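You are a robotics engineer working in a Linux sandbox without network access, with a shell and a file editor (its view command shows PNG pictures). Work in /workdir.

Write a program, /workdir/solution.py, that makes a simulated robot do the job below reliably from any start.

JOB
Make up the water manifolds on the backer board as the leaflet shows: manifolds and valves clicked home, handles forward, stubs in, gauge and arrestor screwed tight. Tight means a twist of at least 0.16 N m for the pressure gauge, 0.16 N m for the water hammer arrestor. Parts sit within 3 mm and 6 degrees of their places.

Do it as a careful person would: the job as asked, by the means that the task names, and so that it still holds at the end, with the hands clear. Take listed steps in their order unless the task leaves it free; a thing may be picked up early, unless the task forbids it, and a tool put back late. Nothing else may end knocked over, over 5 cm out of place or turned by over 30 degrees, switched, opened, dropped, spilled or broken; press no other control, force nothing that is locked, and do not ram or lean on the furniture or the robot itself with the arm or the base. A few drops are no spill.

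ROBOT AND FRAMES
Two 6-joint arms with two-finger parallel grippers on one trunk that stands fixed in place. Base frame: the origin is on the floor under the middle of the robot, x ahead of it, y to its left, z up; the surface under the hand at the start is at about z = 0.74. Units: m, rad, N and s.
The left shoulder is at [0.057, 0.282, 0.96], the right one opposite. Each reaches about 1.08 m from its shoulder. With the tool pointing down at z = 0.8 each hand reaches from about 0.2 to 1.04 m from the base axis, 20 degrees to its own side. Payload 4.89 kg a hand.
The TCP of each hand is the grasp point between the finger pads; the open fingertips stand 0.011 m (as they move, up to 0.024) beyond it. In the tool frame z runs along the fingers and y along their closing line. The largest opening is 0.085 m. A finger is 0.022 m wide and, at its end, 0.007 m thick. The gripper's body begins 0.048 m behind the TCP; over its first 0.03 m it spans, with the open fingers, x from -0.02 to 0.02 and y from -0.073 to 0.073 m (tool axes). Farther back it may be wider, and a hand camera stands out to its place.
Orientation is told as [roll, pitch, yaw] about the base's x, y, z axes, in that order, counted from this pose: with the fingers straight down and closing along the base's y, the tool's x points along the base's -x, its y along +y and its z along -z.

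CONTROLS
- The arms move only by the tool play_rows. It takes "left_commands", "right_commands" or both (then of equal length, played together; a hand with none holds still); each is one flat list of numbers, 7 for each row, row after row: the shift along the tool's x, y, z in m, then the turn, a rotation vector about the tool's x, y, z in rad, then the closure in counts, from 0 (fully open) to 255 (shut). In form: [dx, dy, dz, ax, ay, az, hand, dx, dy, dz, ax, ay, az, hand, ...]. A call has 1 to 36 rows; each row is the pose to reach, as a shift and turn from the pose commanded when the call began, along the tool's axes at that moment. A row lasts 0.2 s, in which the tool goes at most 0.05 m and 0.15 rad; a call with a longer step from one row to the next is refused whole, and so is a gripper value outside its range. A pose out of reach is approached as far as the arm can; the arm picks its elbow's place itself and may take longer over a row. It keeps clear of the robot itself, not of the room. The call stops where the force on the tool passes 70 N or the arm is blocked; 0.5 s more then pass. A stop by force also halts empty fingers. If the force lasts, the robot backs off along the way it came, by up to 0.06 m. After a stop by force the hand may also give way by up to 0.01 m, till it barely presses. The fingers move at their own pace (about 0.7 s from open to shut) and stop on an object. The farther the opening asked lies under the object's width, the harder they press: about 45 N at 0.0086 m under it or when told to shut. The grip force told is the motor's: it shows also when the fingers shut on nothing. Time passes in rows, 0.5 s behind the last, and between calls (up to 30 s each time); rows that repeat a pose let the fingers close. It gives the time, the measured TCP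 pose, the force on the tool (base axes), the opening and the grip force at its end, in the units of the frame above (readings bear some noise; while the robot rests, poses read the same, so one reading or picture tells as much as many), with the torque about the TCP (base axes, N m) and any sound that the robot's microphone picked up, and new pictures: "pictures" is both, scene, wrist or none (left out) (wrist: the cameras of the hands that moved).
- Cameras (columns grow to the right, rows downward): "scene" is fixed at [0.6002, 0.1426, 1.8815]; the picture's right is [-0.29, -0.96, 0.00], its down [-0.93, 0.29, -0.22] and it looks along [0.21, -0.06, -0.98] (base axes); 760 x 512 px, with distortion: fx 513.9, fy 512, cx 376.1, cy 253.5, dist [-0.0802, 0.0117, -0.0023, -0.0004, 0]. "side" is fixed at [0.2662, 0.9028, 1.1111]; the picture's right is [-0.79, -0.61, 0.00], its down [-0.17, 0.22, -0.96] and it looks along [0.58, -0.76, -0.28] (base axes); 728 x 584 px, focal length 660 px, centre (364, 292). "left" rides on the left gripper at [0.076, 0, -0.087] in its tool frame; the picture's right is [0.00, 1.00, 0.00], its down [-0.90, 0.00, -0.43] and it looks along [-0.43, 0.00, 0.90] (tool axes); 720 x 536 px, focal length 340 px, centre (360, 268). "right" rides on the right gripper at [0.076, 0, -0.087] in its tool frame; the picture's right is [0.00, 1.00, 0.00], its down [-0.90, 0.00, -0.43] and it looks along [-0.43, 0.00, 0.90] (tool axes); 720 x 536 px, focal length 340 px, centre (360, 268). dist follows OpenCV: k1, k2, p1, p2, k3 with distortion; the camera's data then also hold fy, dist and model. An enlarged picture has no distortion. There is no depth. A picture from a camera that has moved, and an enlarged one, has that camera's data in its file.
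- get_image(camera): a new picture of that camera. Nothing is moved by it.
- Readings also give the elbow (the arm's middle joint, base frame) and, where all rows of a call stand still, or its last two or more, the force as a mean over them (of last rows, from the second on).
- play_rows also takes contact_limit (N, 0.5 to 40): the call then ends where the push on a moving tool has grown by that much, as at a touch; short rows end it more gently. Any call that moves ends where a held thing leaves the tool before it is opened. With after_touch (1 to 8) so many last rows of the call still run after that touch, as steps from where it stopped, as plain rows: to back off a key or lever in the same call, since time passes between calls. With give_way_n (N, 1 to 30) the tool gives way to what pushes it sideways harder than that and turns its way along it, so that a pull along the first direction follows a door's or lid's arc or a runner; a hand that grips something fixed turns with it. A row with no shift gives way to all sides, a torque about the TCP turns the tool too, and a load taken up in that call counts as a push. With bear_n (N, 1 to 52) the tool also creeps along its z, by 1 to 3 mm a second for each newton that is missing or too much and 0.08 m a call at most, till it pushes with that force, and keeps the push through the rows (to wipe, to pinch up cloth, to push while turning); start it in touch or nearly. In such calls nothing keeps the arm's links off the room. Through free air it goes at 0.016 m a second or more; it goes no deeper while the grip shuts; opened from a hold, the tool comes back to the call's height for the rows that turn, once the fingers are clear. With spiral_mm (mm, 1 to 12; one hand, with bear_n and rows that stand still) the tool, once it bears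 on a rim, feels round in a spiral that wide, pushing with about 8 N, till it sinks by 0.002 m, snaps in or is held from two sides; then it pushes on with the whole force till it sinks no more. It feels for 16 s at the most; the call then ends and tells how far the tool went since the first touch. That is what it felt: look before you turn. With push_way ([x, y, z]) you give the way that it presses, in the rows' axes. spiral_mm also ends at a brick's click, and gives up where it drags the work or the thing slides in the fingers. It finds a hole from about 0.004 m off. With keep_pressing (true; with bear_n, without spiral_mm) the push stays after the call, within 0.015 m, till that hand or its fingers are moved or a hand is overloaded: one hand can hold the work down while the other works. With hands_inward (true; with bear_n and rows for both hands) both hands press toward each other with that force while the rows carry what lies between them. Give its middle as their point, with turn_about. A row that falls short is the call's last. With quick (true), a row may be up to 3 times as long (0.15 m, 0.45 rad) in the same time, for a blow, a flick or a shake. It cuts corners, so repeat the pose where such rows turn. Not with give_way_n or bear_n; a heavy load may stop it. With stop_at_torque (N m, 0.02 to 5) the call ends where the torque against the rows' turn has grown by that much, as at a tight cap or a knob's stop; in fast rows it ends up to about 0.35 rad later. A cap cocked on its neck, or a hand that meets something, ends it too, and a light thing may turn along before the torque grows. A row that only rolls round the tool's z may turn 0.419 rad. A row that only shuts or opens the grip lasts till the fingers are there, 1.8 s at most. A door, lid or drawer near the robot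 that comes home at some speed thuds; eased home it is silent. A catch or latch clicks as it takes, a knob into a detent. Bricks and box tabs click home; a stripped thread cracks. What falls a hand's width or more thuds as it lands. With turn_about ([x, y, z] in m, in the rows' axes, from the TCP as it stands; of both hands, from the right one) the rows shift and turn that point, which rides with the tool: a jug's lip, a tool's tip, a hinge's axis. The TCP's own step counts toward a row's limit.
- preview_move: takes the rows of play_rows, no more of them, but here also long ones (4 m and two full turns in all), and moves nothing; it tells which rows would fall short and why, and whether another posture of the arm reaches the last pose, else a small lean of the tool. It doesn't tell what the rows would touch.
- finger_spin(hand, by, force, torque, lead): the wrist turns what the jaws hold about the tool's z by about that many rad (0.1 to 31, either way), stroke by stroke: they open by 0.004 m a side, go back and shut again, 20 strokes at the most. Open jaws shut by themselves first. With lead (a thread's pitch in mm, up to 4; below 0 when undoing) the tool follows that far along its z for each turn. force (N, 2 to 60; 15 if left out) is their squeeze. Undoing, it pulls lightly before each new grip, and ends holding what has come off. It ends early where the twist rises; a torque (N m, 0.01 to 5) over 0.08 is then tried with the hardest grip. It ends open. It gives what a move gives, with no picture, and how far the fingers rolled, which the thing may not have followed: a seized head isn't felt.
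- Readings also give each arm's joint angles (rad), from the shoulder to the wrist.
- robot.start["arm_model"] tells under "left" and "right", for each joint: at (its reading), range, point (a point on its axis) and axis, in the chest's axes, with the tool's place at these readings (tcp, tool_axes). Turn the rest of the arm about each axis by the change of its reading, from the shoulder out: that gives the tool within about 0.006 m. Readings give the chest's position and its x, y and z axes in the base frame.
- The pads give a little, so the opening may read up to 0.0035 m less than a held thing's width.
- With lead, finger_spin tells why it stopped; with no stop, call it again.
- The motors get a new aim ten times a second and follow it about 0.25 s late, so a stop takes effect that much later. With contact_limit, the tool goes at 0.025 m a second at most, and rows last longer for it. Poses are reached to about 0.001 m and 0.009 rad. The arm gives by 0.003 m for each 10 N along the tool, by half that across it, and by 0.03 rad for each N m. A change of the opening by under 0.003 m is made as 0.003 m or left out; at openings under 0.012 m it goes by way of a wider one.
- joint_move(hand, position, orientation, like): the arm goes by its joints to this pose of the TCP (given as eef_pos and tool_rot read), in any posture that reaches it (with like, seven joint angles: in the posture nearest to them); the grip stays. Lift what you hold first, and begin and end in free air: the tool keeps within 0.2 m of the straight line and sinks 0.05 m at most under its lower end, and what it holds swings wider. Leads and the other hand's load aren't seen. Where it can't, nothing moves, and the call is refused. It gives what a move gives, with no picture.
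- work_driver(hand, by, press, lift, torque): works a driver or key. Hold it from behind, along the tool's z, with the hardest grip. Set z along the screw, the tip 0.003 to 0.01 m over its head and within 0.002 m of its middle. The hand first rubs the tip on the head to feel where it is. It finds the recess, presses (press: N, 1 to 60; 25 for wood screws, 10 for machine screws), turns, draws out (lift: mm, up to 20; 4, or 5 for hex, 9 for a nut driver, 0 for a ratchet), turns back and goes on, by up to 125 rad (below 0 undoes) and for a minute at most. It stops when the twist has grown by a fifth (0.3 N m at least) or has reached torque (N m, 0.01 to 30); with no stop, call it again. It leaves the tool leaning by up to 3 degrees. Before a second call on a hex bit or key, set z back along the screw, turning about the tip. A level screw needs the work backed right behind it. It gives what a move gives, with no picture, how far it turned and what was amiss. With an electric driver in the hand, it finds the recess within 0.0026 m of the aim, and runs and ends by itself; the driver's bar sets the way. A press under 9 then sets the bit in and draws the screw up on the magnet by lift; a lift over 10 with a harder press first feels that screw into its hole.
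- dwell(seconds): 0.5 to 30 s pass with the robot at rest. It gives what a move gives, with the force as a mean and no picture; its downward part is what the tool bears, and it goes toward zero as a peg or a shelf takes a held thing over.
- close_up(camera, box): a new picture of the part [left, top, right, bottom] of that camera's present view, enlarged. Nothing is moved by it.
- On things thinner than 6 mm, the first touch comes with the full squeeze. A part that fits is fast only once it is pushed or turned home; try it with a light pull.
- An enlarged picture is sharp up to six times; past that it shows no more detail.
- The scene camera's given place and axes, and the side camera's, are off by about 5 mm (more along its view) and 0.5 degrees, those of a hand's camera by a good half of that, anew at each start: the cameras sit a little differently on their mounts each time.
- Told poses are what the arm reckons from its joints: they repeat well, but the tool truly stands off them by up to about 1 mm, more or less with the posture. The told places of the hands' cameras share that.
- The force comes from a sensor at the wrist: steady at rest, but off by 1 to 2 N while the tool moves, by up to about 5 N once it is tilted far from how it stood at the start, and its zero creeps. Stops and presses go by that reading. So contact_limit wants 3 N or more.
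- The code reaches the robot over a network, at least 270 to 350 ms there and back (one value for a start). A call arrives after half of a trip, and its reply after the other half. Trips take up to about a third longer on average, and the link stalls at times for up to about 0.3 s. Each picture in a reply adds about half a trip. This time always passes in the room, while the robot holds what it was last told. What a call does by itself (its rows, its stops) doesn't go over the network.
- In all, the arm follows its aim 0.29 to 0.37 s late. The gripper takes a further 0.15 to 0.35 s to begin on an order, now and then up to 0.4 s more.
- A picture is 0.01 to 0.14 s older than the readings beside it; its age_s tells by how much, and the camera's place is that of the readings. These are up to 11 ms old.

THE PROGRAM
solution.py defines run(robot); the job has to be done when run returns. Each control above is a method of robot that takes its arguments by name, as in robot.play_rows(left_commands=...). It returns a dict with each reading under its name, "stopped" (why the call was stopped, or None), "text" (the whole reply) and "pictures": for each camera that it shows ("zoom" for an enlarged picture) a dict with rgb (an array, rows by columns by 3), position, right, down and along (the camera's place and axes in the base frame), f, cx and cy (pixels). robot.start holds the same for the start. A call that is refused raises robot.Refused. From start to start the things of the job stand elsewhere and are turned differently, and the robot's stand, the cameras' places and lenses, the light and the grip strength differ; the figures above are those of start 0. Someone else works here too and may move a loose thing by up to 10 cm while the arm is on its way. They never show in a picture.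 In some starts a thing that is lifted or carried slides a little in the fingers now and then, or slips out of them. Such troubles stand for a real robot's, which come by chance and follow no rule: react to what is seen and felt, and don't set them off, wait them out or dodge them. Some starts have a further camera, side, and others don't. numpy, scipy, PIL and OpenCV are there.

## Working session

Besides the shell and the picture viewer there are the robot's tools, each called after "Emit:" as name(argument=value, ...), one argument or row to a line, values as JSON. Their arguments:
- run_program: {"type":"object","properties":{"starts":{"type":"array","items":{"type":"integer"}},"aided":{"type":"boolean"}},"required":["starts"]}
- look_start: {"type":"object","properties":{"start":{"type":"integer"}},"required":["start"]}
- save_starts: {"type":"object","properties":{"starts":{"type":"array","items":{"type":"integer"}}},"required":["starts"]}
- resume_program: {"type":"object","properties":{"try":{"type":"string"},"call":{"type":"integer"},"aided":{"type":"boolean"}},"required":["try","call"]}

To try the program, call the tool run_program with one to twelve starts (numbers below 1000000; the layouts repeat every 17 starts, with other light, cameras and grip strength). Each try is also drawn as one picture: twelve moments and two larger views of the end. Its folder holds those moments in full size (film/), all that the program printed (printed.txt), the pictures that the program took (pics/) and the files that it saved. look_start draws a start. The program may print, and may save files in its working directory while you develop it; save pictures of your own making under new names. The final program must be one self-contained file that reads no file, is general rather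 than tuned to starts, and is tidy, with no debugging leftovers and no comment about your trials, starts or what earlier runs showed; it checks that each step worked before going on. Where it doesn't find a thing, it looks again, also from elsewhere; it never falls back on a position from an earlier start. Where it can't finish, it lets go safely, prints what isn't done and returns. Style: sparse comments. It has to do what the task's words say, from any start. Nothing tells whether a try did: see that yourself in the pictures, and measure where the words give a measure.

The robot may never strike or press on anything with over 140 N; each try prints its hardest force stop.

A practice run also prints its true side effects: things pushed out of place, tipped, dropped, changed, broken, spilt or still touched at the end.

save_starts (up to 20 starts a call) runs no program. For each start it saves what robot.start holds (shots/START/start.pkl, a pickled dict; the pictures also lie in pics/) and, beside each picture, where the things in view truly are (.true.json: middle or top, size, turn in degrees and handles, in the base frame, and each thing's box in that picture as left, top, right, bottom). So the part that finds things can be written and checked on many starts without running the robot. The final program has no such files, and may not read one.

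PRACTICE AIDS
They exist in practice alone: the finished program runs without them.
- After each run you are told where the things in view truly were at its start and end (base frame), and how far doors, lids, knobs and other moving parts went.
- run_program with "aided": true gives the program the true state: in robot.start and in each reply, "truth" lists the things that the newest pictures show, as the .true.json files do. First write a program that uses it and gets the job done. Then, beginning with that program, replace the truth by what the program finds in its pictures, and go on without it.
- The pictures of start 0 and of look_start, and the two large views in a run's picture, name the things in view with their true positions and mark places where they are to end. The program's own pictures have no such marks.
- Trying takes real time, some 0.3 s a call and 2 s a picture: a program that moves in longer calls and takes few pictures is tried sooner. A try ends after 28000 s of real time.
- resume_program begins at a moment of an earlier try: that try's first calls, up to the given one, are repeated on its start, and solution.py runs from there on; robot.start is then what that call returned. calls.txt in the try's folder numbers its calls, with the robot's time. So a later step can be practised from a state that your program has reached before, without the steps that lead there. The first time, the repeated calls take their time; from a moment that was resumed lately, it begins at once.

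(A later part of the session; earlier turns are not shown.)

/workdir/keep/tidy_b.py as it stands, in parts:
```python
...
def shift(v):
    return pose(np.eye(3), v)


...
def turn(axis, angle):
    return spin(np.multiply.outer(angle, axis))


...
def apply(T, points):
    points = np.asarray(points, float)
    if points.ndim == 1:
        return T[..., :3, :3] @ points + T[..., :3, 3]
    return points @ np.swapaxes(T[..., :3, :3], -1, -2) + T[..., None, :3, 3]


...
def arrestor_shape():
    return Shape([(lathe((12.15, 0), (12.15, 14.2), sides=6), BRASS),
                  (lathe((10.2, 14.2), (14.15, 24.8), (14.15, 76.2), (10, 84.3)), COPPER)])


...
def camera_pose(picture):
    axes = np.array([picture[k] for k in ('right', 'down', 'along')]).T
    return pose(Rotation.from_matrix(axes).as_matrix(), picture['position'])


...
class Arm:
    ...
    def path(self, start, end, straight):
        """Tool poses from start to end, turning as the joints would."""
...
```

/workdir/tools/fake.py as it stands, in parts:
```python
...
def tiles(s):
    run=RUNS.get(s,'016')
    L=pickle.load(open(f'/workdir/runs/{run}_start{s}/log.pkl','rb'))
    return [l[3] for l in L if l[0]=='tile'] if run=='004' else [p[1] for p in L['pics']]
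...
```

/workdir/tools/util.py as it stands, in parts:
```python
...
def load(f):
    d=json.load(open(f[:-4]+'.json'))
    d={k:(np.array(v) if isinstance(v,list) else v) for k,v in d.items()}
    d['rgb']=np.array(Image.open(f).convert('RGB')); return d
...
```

Emit:
run_program(
  starts=[94,95,96,97,98,99,100,101],
)

```text
start 94: the program ran to its end; ended at 1508 s after 574 calls; force stops 0; side effects: none; picture: runs/030_start94/film.png
truly, at the start (base frame, m): backer board middle [0.637, 0.049, 0.76], turned 90.0 degrees; pipe stub middle [0.639, -0.196, 0.797], turned 168.0 degrees; pipe stub middle [0.68, -0.261, 0.797], turned 168.0 degrees; pipe stub middle [0.616, -0.304, 0.797], turned 168.0 degrees; pipe stub middle [0.692, -0.207, 0.797], turned 168.0 degrees; pipe stub middle [0.628, -0.25, 0.797], turned 168.0 degrees; pipe stub middle [0.669, -0.314, 0.797], turned 168.0 degrees; cold manifold middle [0.826, -0.008, 0.768], turned -96.0 degrees; cold shutoff valve middle [0.758, 0.403, 0.755], turned -171.0 degrees; cold shutoff valve middle [0.784, 0.31, 0.755], turned 49.0 degrees; cold shutoff valve middle [0.553, 0.393, 0.755], turned 176.0 degrees; cold shutoff valve middle [0.472, 0.242, 0.755], turned 99.0 degrees; pressure gauge middle [0.689, 0.332, 0.761], turned 12.0 degrees; hot manifold middle [0.822, -0.305, 0.753], turned -65.0 degrees; hot shutoff valve middle [0.607, 0.302, 0.755], turned 29.0 degrees; hot shutoff valve middle [0.659, 0.435, 0.755], turned -141.0 degrees
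truly, at the end (base frame, m): backer board middle [0.635, 0.048, 0.76], turned 90.0 degrees; pipe stub middle [0.586, 0.098, 0.889], turned -176.0 degrees; pipe stub middle [0.586, 0.044, 0.889], turned -158.0 degrees; pipe stub middle [0.585, -0.011, 0.889], turned -166.0 degrees; pipe stub middle [0.585, -0.066, 0.889], turned -179.0 degrees; pipe stub middle [0.685, -0.012, 0.889], turned -162.0 degrees; pipe stub middle [0.685, -0.067, 0.889], turned -172.0 degrees; cold manifold middle [0.585, 0.038, 0.794], turned 90.0 degrees; cold shutoff valve middle [0.593, 0.044, 0.833], turned 90.0 degrees; cold shutoff valve middle [0.592, -0.012, 0.833], turned 90.0 degrees; cold shutoff valve middle [0.592, -0.067, 0.833], turned 89.0 degrees; cold shutoff valve middle [0.593, 0.098, 0.833], turned 89.0 degrees; pressure gauge middle [0.586, 0.174, 0.822], turned -44.0 degrees; hot manifold middle [0.685, -0.018, 0.794], turned 90.0 degrees; hot shutoff valve middle [0.692, -0.012, 0.833], turned 90.0 degrees; hot shutoff valve middle [0.692, -0.067, 0.833], turned 90.0 degrees
Done.

start 95: the program ran to its end; ended at 1487 s after 573 calls; force stops 0; side effects: none; picture: runs/030_start95/film.png
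truly, at the start (base frame, m): backer board middle [0.711, -0.016, 0.76], turned 94.0 degrees; pipe stub middle [0.55, -0.269, 0.797], turned 174.0 degrees; pipe stub middle [0.598, -0.33, 0.797], turned 174.0 degrees; pipe stub middle [0.539, -0.379, 0.797], turned 174.0 degrees; pipe stub middle [0.604, -0.275, 0.797], turned 174.0 degrees; pipe stub middle [0.545, -0.324, 0.797], turned 174.0 degrees; pipe stub middle [0.593, -0.384, 0.797], turned 174.0 degrees; cold manifold middle [0.855, -0.088, 0.768], turned -90.0 degrees; cold shutoff valve middle [0.503, -0.165, 0.755], turned -57.0 degrees; cold shutoff valve middle [0.625, 0.411, 0.755], turned 19.0 degrees; cold shutoff valve middle [0.873, 0.338, 0.755], turned 61.0 degrees; cold shutoff valve middle [0.878, 0.238, 0.755], turned 113.0 degrees; pressure gauge middle [0.632, 0.226, 0.761], turned 74.0 degrees; hot manifold middle [0.782, -0.419, 0.753], turned -134.0 degrees; hot shutoff valve middle [0.518, -0.067, 0.755], turned 148.0 degrees; hot shutoff valve middle [0.549, 0.109, 0.755], turned -180.0 degrees
truly, at the end (base frame, m): backer board middle [0.711, -0.017, 0.76], turned 94.0 degrees; pipe stub middle [0.662, -0.025, 0.889], turned -170.0 degrees; pipe stub middle [0.67, -0.136, 0.889], turned -159.0 degrees; pipe stub middle [0.658, 0.029, 0.889], turned -150.0 degrees; pipe stub middle [0.667, -0.08, 0.889], turned -167.0 degrees; pipe stub middle [0.765, -0.073, 0.889], turned -169.0 degrees; pipe stub middle [0.77, -0.127, 0.889], turned -160.0 degrees; cold manifold middle [0.662, -0.032, 0.794], turned 94.0 degrees; cold shutoff valve middle [0.669, -0.025, 0.833], turned 95.0 degrees; cold shutoff valve middle [0.678, -0.135, 0.833], turned 94.0 degrees; cold shutoff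 valve middle [0.674, -0.08, 0.833], turned 94.0 degrees; cold shutoff valve middle [0.665, 0.03, 0.833], turned 96.0 degrees; pressure gauge middle [0.652, 0.104, 0.822], turned 81.0 degrees; hot manifold middle [0.766, -0.079, 0.794], turned 94.0 degrees; hot shutoff valve middle [0.773, -0.072, 0.833], turned 94.0 degrees; hot shutoff valve middle [0.777, -0.127, 0.833], turned 94.0 degrees
Done.

start 96: the program ran to its end; ended at 1554 s after 606 calls; force stops 0; side effects: none; picture: runs/030_start96/film.png
truly, at the start (base frame, m): backer board middle [0.709, -0.066, 0.76], turned 80.0 degrees; pipe stub middle [0.713, -0.38, 0.797], turned -156.0 degrees; pipe stub middle [0.785, -0.409, 0.797], turned -156.0 degrees; pipe stub middle [0.757, -0.481, 0.797], turned -156.0 degrees; pipe stub middle [0.762, -0.358, 0.797], turned -156.0 degrees; pipe stub middle [0.735, -0.43, 0.797], turned -156.0 degrees; pipe stub middle [0.807, -0.459, 0.797], turned -156.0 degrees; cold manifold middle [0.902, -0.044, 0.768], turned -86.0 degrees; cold shutoff valve middle [0.824, 0.234, 0.755], turned -24.0 degrees; cold shutoff valve middle [0.627, 0.197, 0.755], turned -5.0 degrees; cold shutoff valve middle [0.837, 0.343, 0.755], turned -83.0 degrees; cold shutoff valve middle [0.862, 0.441, 0.755], turned -114.0 degrees; pressure gauge middle [0.68, 0.364, 0.761], turned -132.0 degrees; hot manifold middle [0.955, -0.417, 0.753], turned 86.0 degrees; hot shutoff valve middle [0.754, 0.363, 0.755], turned 3.0 degrees; hot shutoff valve middle [0.922, 0.33, 0.755], turned 78.0 degrees
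truly, at the end (base frame, m): backer board middle [0.708, -0.068, 0.76], turned 80.0 degrees; pipe stub middle [0.667, -0.01, 0.889], turned -135.0 degrees; pipe stub middle [0.648, -0.118, 0.889], turned -133.0 degrees; pipe stub middle [0.639, -0.172, 0.889], turned -133.0 degrees; pipe stub middle [0.658, -0.064, 0.889], turned -140.0 degrees; pipe stub middle [0.747, -0.135, 0.889], turned -119.0 degrees; pipe stub middle [0.737, -0.189, 0.889], turned -140.0 degrees; cold manifold middle [0.657, -0.07, 0.794], turned 80.0 degrees; cold shutoff valve middle [0.655, -0.119, 0.833], turned 80.0 degrees; cold shutoff valve middle [0.646, -0.173, 0.833], turned 80.0 degrees; cold shutoff valve middle [0.665, -0.065, 0.833], turned 80.0 degrees; cold shutoff valve middle [0.675, -0.011, 0.833], turned 80.0 degrees; pressure gauge middle [0.681, 0.064, 0.822], turned 162.0 degrees; hot manifold middle [0.746, -0.141, 0.794], turned 80.0 degrees; hot shutoff valve middle [0.744, -0.191, 0.833], turned 80.0 degrees; hot shutoff valve middle [0.754, -0.137, 0.833], turned 80.0 degrees
Done.

start 97: the program ran to its end; ended at 1459 s after 581 calls; force stops 0; side effects: none; picture: runs/030_start97/film.png
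truly, at the start (base frame, m): backer board middle [0.752, 0.031, 0.76], turned -88.0 degrees; pipe stub middle [0.694, -0.249, 0.797], turned -176.0 degrees; pipe stub middle [0.751, -0.3, 0.797], turned -176.0 degrees; pipe stub middle [0.701, -0.358, 0.797], turned -176.0 degrees; pipe stub middle [0.748, -0.245, 0.797], turned -176.0 degrees; pipe stub middle [0.697, -0.303, 0.797], turned -176.0 degrees; pipe stub middle [0.755, -0.355, 0.797], turned -176.0 degrees; cold manifold middle [0.884, 0.093, 0.768], turned 90.0 degrees; cold shutoff valve middle [0.694, 0.273, 0.755], turned -93.0 degrees; cold shutoff valve middle [1.005, 0.34, 0.755], turned -156.0 degrees; cold shutoff valve middle [0.551, 0.15, 0.755], turned -75.0 degrees; cold shutoff valve middle [0.796, 0.527, 0.755], turned 94.0 degrees; pressure gauge middle [0.854, 0.349, 0.761], turned -56.0 degrees; hot manifold middle [0.996, -0.261, 0.753], turned -26.0 degrees; hot shutoff valve middle [0.597, 0.309, 0.755], turned -118.0 degrees; hot shutoff valve middle [0.725, 0.336, 0.755], turned -73.0 degrees
truly, at the end (base frame, m): backer board middle [0.752, 0.032, 0.76], turned -88.0 degrees; pipe stub middle [0.804, -0.016, 0.889], turned -155.0 degrees; pipe stub middle [0.799, 0.094, 0.889], turned -133.0 degrees; pipe stub middle [0.801, 0.039, 0.889], turned -159.0 degrees; pipe stub middle [0.796, 0.149, 0.889], turned -148.0 degrees; pipe stub middle [0.699, 0.09, 0.889], turned -143.0 degrees; pipe stub middle [0.697, 0.145, 0.889], turned -140.0 degrees; cold manifold middle [0.801, 0.045, 0.794], turned -88.0 degrees; cold shutoff valve middle [0.789, 0.148, 0.833], turned -87.0 degrees; cold shutoff valve middle [0.796, -0.017, 0.833], turned -88.0 degrees; cold shutoff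 valve middle [0.792, 0.093, 0.833], turned -88.0 degrees; cold shutoff valve middle [0.794, 0.038, 0.833], turned -88.0 degrees; pressure gauge middle [0.807, -0.091, 0.822], turned -98.0 degrees; hot manifold middle [0.699, 0.095, 0.794], turned -88.0 degrees; hot shutoff valve middle [0.69, 0.144, 0.833], turned -88.0 degrees; hot shutoff valve middle [0.692, 0.089, 0.833], turned -88.0 degrees
Done.

start 98: the program ran to its end; ended at 1665 s after 673 calls; force stops 0; side effects: none; picture: runs/030_start98/film.png
truly, at the start (base frame, m): backer board middle [0.769, -0.014, 0.76], turned 85.0 degrees; pipe stub middle [0.719, -0.352, 0.797], turned -172.0 degrees; pipe stub middle [0.78, -0.399, 0.797], turned -172.0 degrees; pipe stub middle [0.734, -0.461, 0.797], turned -172.0 degrees; pipe stub middle [0.772, -0.344, 0.797], turned -172.0 degrees; pipe stub middle [0.726, -0.406, 0.797], turned -172.0 degrees; pipe stub middle [0.787, -0.453, 0.797], turned -172.0 degrees; cold manifold middle [0.946, -0.049, 0.768], turned -92.0 degrees; cold shutoff valve middle [0.897, 0.368, 0.755], turned -170.0 degrees; cold shutoff valve middle [0.597, 0.216, 0.755], turned 135.0 degrees; cold shutoff valve middle [0.845, 0.275, 0.755], turned -120.0 degrees; cold shutoff valve middle [1.037, 0.263, 0.755], turned 89.0 degrees; pressure gauge middle [0.625, 0.363, 0.761], turned -45.0 degrees; hot manifold middle [0.911, -0.426, 0.753], turned 82.0 degrees; hot shutoff valve middle [0.759, 0.487, 0.755], turned -93.0 degrees; hot shutoff valve middle [0.943, 0.213, 0.755], turned 95.0 degrees
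truly, at the end (base frame, m): backer board middle [0.768, -0.014, 0.76], turned 85.0 degrees; pipe stub middle [0.708, -0.124, 0.889], turned -157.0 degrees; pipe stub middle [0.718, -0.014, 0.889], turned -135.0 degrees; pipe stub middle [0.713, -0.069, 0.889], turned -131.0 degrees; pipe stub middle [0.723, 0.04, 0.889], turned -148.0 degrees; pipe stub middle [0.813, -0.078, 0.889], turned -147.0 degrees; pipe stub middle [0.808, -0.133, 0.889], turned -154.0 degrees; cold manifold middle [0.718, -0.02, 0.794], turned 85.0 degrees; cold shutoff valve middle [0.72, -0.07, 0.833], turned 86.0 degrees; cold shutoff valve middle [0.715, -0.125, 0.833], turned 85.0 degrees; cold shutoff valve middle [0.73, 0.04, 0.833], turned 84.0 degrees; cold shutoff valve middle [0.725, -0.015, 0.833], turned 85.0 degrees; pressure gauge middle [0.73, 0.115, 0.822], turned -106.0 degrees; hot manifold middle [0.812, -0.084, 0.794], turned 85.0 degrees; hot shutoff valve middle [0.815, -0.134, 0.833], turned 85.0 degrees; hot shutoff valve middle [0.82, -0.079, 0.833], turned 85.0 degrees
Done.

start 99: the program ran to its end; ended at 1450 s after 562 calls; force stops 0; side effects: none; picture: runs/030_start99/film.png
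truly, at the start (base frame, m): backer board middle [0.757, -0.017, 0.76], turned 96.0 degrees; pipe stub middle [0.738, -0.267, 0.797], turned -180.0 degrees; pipe stub middle [0.792, -0.322, 0.797], turned -180.0 degrees; pipe stub middle [0.738, -0.377, 0.797], turned -180.0 degrees; pipe stub middle [0.792, -0.267, 0.797], turned -180.0 degrees; pipe stub middle [0.738, -0.322, 0.797], turned -180.0 degrees; pipe stub middle [0.792, -0.377, 0.797], turned -180.0 degrees; cold manifold middle [0.924, -0.036, 0.768], turned -88.0 degrees; cold shutoff valve middle [0.726, 0.459, 0.755], turned -8.0 degrees; cold shutoff valve middle [0.94, 0.263, 0.755], turned 91.0 degrees; cold shutoff valve middle [0.65, 0.483, 0.755], turned 150.0 degrees; cold shutoff valve middle [0.815, 0.349, 0.755], turned -164.0 degrees; pressure gauge middle [0.944, 0.172, 0.761], turned -171.0 degrees; hot manifold middle [0.831, -0.506, 0.753], turned -176.0 degrees; hot shutoff valve middle [0.699, 0.277, 0.755], turned 132.0 degrees; hot shutoff valve middle [0.833, 0.24, 0.755], turned -11.0 degrees
truly, at the end (base frame, m): backer board middle [0.756, -0.018, 0.76], turned 96.0 degrees; pipe stub middle [0.707, -0.029, 0.889], turned -154.0 degrees; pipe stub middle [0.7, 0.026, 0.889], turned -162.0 degrees; pipe stub middle [0.719, -0.138, 0.889], turned -160.0 degrees; pipe stub middle [0.713, -0.083, 0.889], turned -155.0 degrees; pipe stub middle [0.818, -0.126, 0.889], turned -168.0 degrees; pipe stub middle [0.811, -0.072, 0.889], turned -142.0 degrees; cold manifold middle [0.707, -0.034, 0.794], turned 96.0 degrees; cold shutoff valve middle [0.726, -0.137, 0.833], turned 96.0 degrees; cold shutoff valve middle [0.708, 0.027, 0.833], turned 96.0 degrees; cold shutoff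 valve middle [0.714, -0.028, 0.833], turned 96.0 degrees; cold shutoff valve middle [0.72, -0.082, 0.833], turned 96.0 degrees; pressure gauge middle [0.692, 0.101, 0.822], turned 148.0 degrees; hot manifold middle [0.813, -0.078, 0.794], turned 96.0 degrees; hot shutoff valve middle [0.819, -0.071, 0.833], turned 96.0 degrees; hot shutoff valve middle [0.826, -0.126, 0.833], turned 96.0 degrees
Done.

start 100: the program ran to its end; ended at 1564 s after 604 calls; force stops 0; side effects: none; picture: runs/030_start100/film.png
truly, at the start (base frame, m): backer board middle [0.657, 0.024, 0.76], turned -85.0 degrees; pipe stub middle [0.622, -0.249, 0.797], turned -173.0 degrees; pipe stub middle [0.682, -0.297, 0.797], turned -173.0 degrees; pipe stub middle [0.635, -0.358, 0.797], turned -173.0 degrees; pipe stub middle [0.675, -0.242, 0.797], turned -173.0 degrees; pipe stub middle [0.628, -0.303, 0.797], turned -173.0 degrees; pipe stub middle [0.689, -0.351, 0.797], turned -173.0 degrees; cold manifold middle [0.837, -0.011, 0.768], turned 76.0 degrees; cold shutoff valve middle [0.896, 0.265, 0.755], turned -129.0 degrees; cold shutoff valve middle [0.551, 0.275, 0.755], turned 148.0 degrees; cold shutoff valve middle [0.541, 0.378, 0.755], turned 56.0 degrees; cold shutoff valve middle [0.721, 0.451, 0.755], turned -156.0 degrees; pressure gauge middle [0.948, 0.453, 0.761], turned -49.0 degrees; hot manifold middle [1.012, -0.246, 0.753], turned 166.0 degrees; hot shutoff valve middle [0.589, 0.533, 0.755], turned 139.0 degrees; hot shutoff valve middle [0.645, 0.311, 0.755], turned -21.0 degrees
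truly, at the end (base frame, m): backer board middle [0.657, 0.026, 0.76], turned -85.0 degrees; pipe stub middle [0.702, 0.089, 0.889], turned -144.0 degrees; pipe stub middle [0.707, 0.035, 0.889], turned -151.0 degrees; pipe stub middle [0.698, 0.145, 0.889], turned -129.0 degrees; pipe stub middle [0.711, -0.02, 0.889], turned -152.0 degrees; pipe stub middle [0.602, 0.082, 0.889], turned -128.0 degrees; pipe stub middle [0.598, 0.136, 0.889], turned -136.0 degrees; cold manifold middle [0.706, 0.041, 0.794], turned -85.0 degrees; cold shutoff valve middle [0.704, -0.021, 0.833], turned -86.0 degrees; cold shutoff valve middle [0.695, 0.089, 0.833], turned -86.0 degrees; cold shutoff valve middle [0.7, 0.034, 0.833], turned -86.0 degrees; cold shutoff valve middle [0.691, 0.144, 0.833], turned -86.0 degrees; pressure gauge middle [0.717, -0.095, 0.822], turned -121.0 degrees; hot manifold middle [0.602, 0.088, 0.794], turned -85.0 degrees; hot shutoff valve middle [0.596, 0.081, 0.833], turned -86.0 degrees; hot shutoff valve middle [0.591, 0.136, 0.833], turned -86.0 degrees
Done.

start 101: the program ran to its end; ended at 1447 s after 579 calls; force stops 0; side effects: none; picture: runs/030_start101/film.png
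truly, at the start (base frame, m): backer board middle [0.618, -0.004, 0.76], turned 71.0 degrees; pipe stub middle [0.532, -0.279, 0.797], turned -169.0 degrees; pipe stub middle [0.595, -0.323, 0.797], turned -169.0 degrees; pipe stub middle [0.553, -0.387, 0.797], turned -169.0 degrees; pipe stub middle [0.585, -0.269, 0.797], turned -169.0 degrees; pipe stub middle [0.542, -0.333, 0.797], turned -169.0 degrees; pipe stub middle [0.606, -0.377, 0.797], turned -169.0 degrees; cold manifold middle [0.836, -0.015, 0.768], turned -102.0 degrees; cold shutoff valve middle [0.581, 0.374, 0.755], turned 11.0 degrees; cold shutoff valve middle [0.769, 0.329, 0.755], turned 85.0 degrees; cold shutoff valve middle [0.871, 0.393, 0.755], turned -61.0 degrees; cold shutoff valve middle [0.856, 0.289, 0.755], turned 78.0 degrees; pressure gauge middle [0.703, 0.258, 0.761], turned -127.0 degrees; hot manifold middle [0.81, -0.434, 0.753], turned 98.0 degrees; hot shutoff valve middle [0.548, 0.288, 0.755], turned -79.0 degrees; hot shutoff valve middle [0.641, 0.342, 0.755], turned -158.0 degrees
truly, at the end (base frame, m): backer board middle [0.617, -0.007, 0.76], turned 71.0 degrees; pipe stub middle [0.568, 0.005, 0.889], turned -145.0 degrees; pipe stub middle [0.55, -0.047, 0.889], turned -133.0 degrees; pipe stub middle [0.586, 0.057, 0.889], turned -133.0 degrees; pipe stub middle [0.532, -0.099, 0.889], turned -146.0 degrees; pipe stub middle [0.644, -0.08, 0.889], turned -131.0 degrees; pipe stub middle [0.626, -0.132, 0.889], turned -146.0 degrees; cold manifold middle [0.566, -0.001, 0.794], turned 71.0 degrees; cold shutoff valve middle [0.539, -0.101, 0.833], turned 71.0 degrees; cold shutoff valve middle [0.557, -0.049, 0.833], turned 71.0 degrees; cold shutoff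 valve middle [0.593, 0.054, 0.833], turned 71.0 degrees; cold shutoff valve middle [0.575, 0.003, 0.833], turned 71.0 degrees; pressure gauge middle [0.611, 0.128, 0.822], turned -174.0 degrees; hot manifold middle [0.642, -0.086, 0.794], turned 71.0 degrees; hot shutoff valve middle [0.633, -0.134, 0.833], turned 71.0 degrees; hot shutoff valve middle [0.651, -0.082, 0.833], turned 71.0 degrees
Done.
```

```bash
cd /workdir && ls runs/030_start94 runs/030_start94/film && head -5 runs/030_start94/calls.txt | cut -c1-250 && grep -n -i "spin" runs/030_start94/calls.txt | cut -c1-300; for s in 94 95 96 97 98 99 100 101; do echo == $s; grep -c "" runs/030_start$s/calls.txt; grep -i -E "left the tool|thud|pop|crack" runs/030_start$s/calls.txt | cut -c1-200; done
```

```text
runs/030_start94:
calls.txt
film
film.png
pics
printed.txt
solution.py

runs/030_start94/film:
00_0s.png
01_65s.png
02_101s.png
03_156s.png
04_197s.png
05_282s.png
06_418s.png
07_672s.png
08_838s.png
09_1150s.png
10_1355s.png
11_1508s.png
1 3.5 s play_rows
2 6.7 s play_rows
3 7.0 s close_up
4 7.6 s close_up
5 8.1 s close_up
132:132 389.8 s finger_spin
133:133 417.9 s finger_spin
154:154 529.9 s finger_spin
155:155 559.3 s finger_spin
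== 94
574
== 95
573
== 96
606
== 97
581
== 98
673
== 99
562
== 100
604
== 101
579
```

View /workdir/runs/030_start98/film.png

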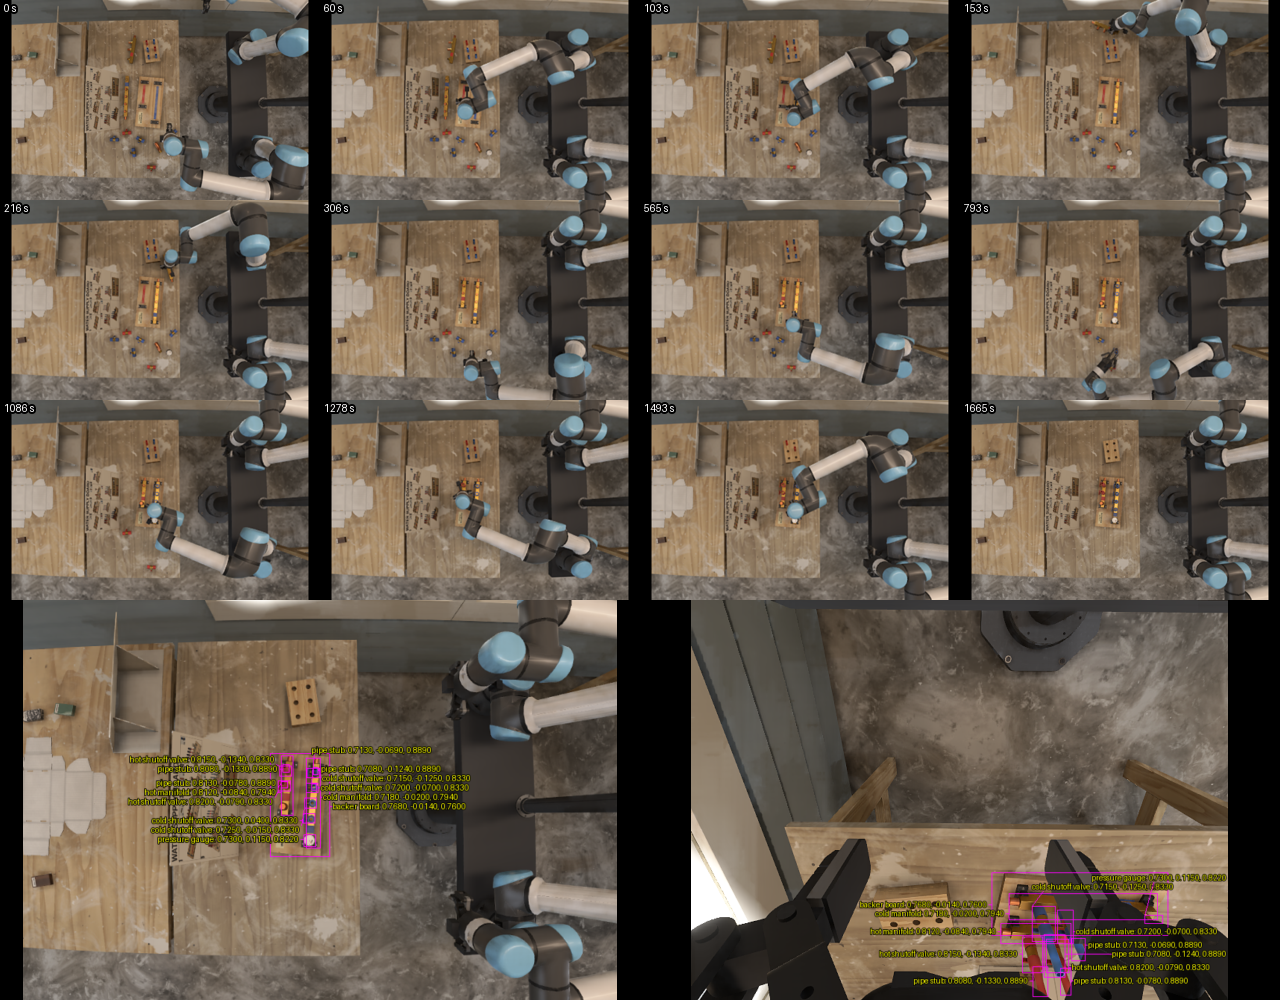

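```bash
cd /workdir && for s in 94 95 96 97 98 99 100 101; do ls runs/030_start$s/pics | grep png | tail -2 | tr '\n' ' '; ls runs/030_start$s/pics | grep -c png; done; cat tools/mont.py; ls runs/030_start94/pics | head -30
```

```text
621_zoom.png 623_zoom.png 155
621_zoom.png 623_zoom.png 151
657_zoom.png 659_zoom.png 160
629_zoom.png 631_zoom.png 150
725_zoom.png 727_zoom.png 168
611_zoom.png 613_zoom.png 149
654_zoom.png 656_zoom.png 154
627_zoom.png 629_zoom.png 154
import sys
from PIL import Image, ImageDraw
# mont.py out cols scale files...
out,cols,sc=sys.argv[1],int(sys.argv[2]),float(sys.argv[3]); fs=sys.argv[4:]
ims=[Image.open(f).convert('RGB') for f in fs]
w=int(max(i.width for i in ims)*sc); h=int(max(i.height for i in ims)*sc)
W=Image.new('RGB',(w*cols,h*((len(ims)+cols-1)//cols)))
for k,(f,i) in enumerate(zip(fs,ims)):
    i=i.resize((int(i.width*sc),int(i.height*sc)),Image.LANCZOS)
    d=ImageDraw.Draw(i); t=f.split('/')[-1][:-4]; d.rectangle([0,0,6*len(t)+4,11],fill=0); d.text((2,0),t,fill=(255,255,0))
    W.paste(i,((k%cols)*w,(k//cols)*h))
W.save(out)
000_left.json
000_left.png
000_right.json
000_right.png
000_scene.json
000_scene.png
000_side.json
000_side.png
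004_zoom.json
004_zoom.png
005_zoom.json
005_zoom.png
006_zoom.json
006_zoom.png
007_zoom.json
007_zoom.png
008_zoom.json
008_zoom.png
009_zoom.json
009_zoom.png
010_zoom.json
010_zoom.png
011_zoom.json
011_zoom.png
012_zoom.json
012_zoom.png
015_zoom.json
015_zoom.png
017_zoom.json
017_zoom.png
```

```bash
cd /workdir && cat > tools/arr.py <<'EOF'
# arr.py RUN start:x,y,deg ...   crops of the arrestor from each try's last pictures, with its due outline
import sys, glob, json, numpy as np, cv2
sys.path.insert(0, 'keep')
import tidy_b as S
from PIL import Image
run = sys.argv[1]; tiles = []
for arg in sys.argv[2:]:
    s, rest = arg.split(':'); x, y, deg = map(float, rest.split(','))
    board = S.shift([x, y, 0.74]) @ S.turn(S.EZ, deg * S.DEG)
    T = board @ S.shift(np.array([-155 + 170, -50, 26 + 35]) * 1e-3)
    shape = S.arrestor_shape(); pts = S.apply(T, shape.corners)
    best = None
    for f in sorted(glob.glob(f'runs/{run}_start{s}/pics/*_zoom.json'))[::-1][:40]:
        j = json.load(open(f)); A = np.array([j[k] for k in ('right', 'down', 'along')])
        loc = (pts - j['position']) @ A.T
        if loc[:, 2].min() < 0.03: continue
        uv = loc[:, :2] / loc[:, 2:] * j['f'] + [j['cx'], j['cy']]
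        im = np.array(Image.open(f[:-4] + 'png').convert('RGB'))
        inside = ((uv > 0) & (uv < im.shape[1::-1])).all(1).mean()
        score = inside * np.ptp(uv, axis=0).max() ** 0.2
        if inside > 0.8 and (best is None or score > best[0]): best = score, im, uv, f
    if best is None:
        print(s, 'no picture'); continue
    _, im, uv, f = best
    cv2.polylines(im, [cv2.convexHull(uv.round().astype(np.int32))], True, (0, 255, 0), 1)
    c, r = (uv.min(0) + uv.max(0)) / 2, np.ptp(uv, axis=0).max() * 0.75
    M = np.array([[150 / r, 0, 150 - c[0] * 150 / r], [0, 150 / r, 150 - c[1] * 150 / r]])
    t = cv2.warpAffine(im, M, (300, 300)); cv2.putText(t, f'{s} {f.split("/")[-1][:3]}', (3, 14), 0, 0.5, (255, 255, 0), 1)
    tiles.append(t)
while len(tiles) % 4: tiles.append(np.zeros_like(tiles[0]))
Image.fromarray(np.vstack([np.hstack(tiles[k:k + 4]) for k in range(0, len(tiles), 4)])).save(f'tmp/arr_{run}.png')
EOF
OMP_NUM_THREADS=1 python tools/arr.py 030 94:0.635,0.048,90 95:0.711,-0.017,94 96:0.708,-0.068,80 97:0.752,0.032,-88 98:0.768,-0.014,85 99:0.756,-0.018,96 100:0.657,0.026,-85 101:0.617,-0.007,71
for s in 94 95 96 97 98 99 100 101; do echo "== $s: spins $(grep -c finger_spin runs/030_start$s/calls.txt); scene surveys: $(python - <<EOF
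import glob,json,numpy as np
n=0
for f in sorted(glob.glob('runs/030_start$s/pics/*_zoom.json')):
    j=json.load(open(f)); n+= j['position'][2]>1.6
print(n//9)
EOF
)"; done
```

```text
== 94: spins 4; scene surveys: 2
== 95: spins 4; scene surveys: 1
== 96: spins 4; scene surveys: 1
== 97: spins 4; scene surveys: 1
== 98: spins 4; scene surveys: 1
== 99: spins 4; scene surveys: 1
== 100: spins 4; scene surveys: 1
== 101: spins 4; scene surveys: 1
```

View /workdir/tmp/arr_030.png

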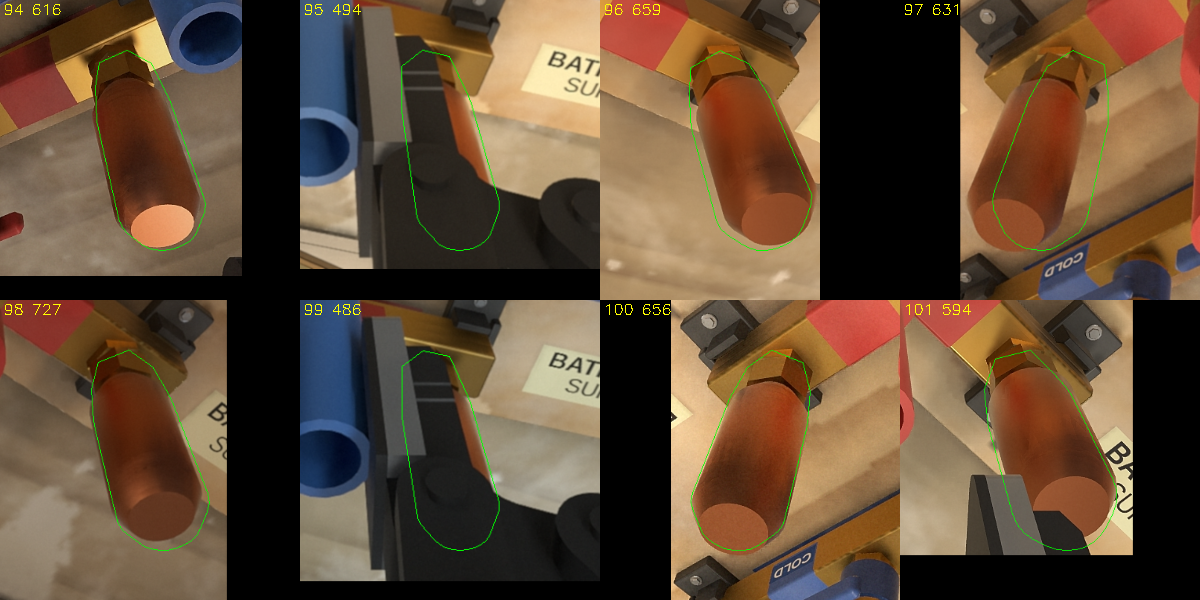

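```bash
cd /workdir && for s in 94 95 96 97 98 99 100 101; do echo "$s close_up calls $(grep -c close_up runs/030_start$s/calls.txt), zoom pics $(ls runs/030_start$s/pics | grep -c zoom.png), runs of 9: $(awk '{ if ($4=="close_up") {n++} else { if (n>=9) {printf "%s ", t}; n=0 }; t=$2 }' runs/030_start$s/calls.txt)"; done
python tools/mont.py tmp/m.png 4 0.45 $(ls runs/030_start95/pics/*zoom.png | tail -4) $(ls runs/030_start99/pics/*zoom.png | tail -4)
```

```text
94 close_up calls 151, zoom pics 151, runs of 9: 11.5 785.1 
95 close_up calls 147, zoom pics 147, runs of 9: 11.1 
96 close_up calls 156, zoom pics 156, runs of 9: 11.2 
97 close_up calls 146, zoom pics 146, runs of 9: 11.3 
98 close_up calls 164, zoom pics 164, runs of 9: 11.5 
99 close_up calls 145, zoom pics 145, runs of 9: 11.1 
100 close_up calls 150, zoom pics 150, runs of 9: 12.4 
101 close_up calls 150, zoom pics 150, runs of 9: 10.3 
```

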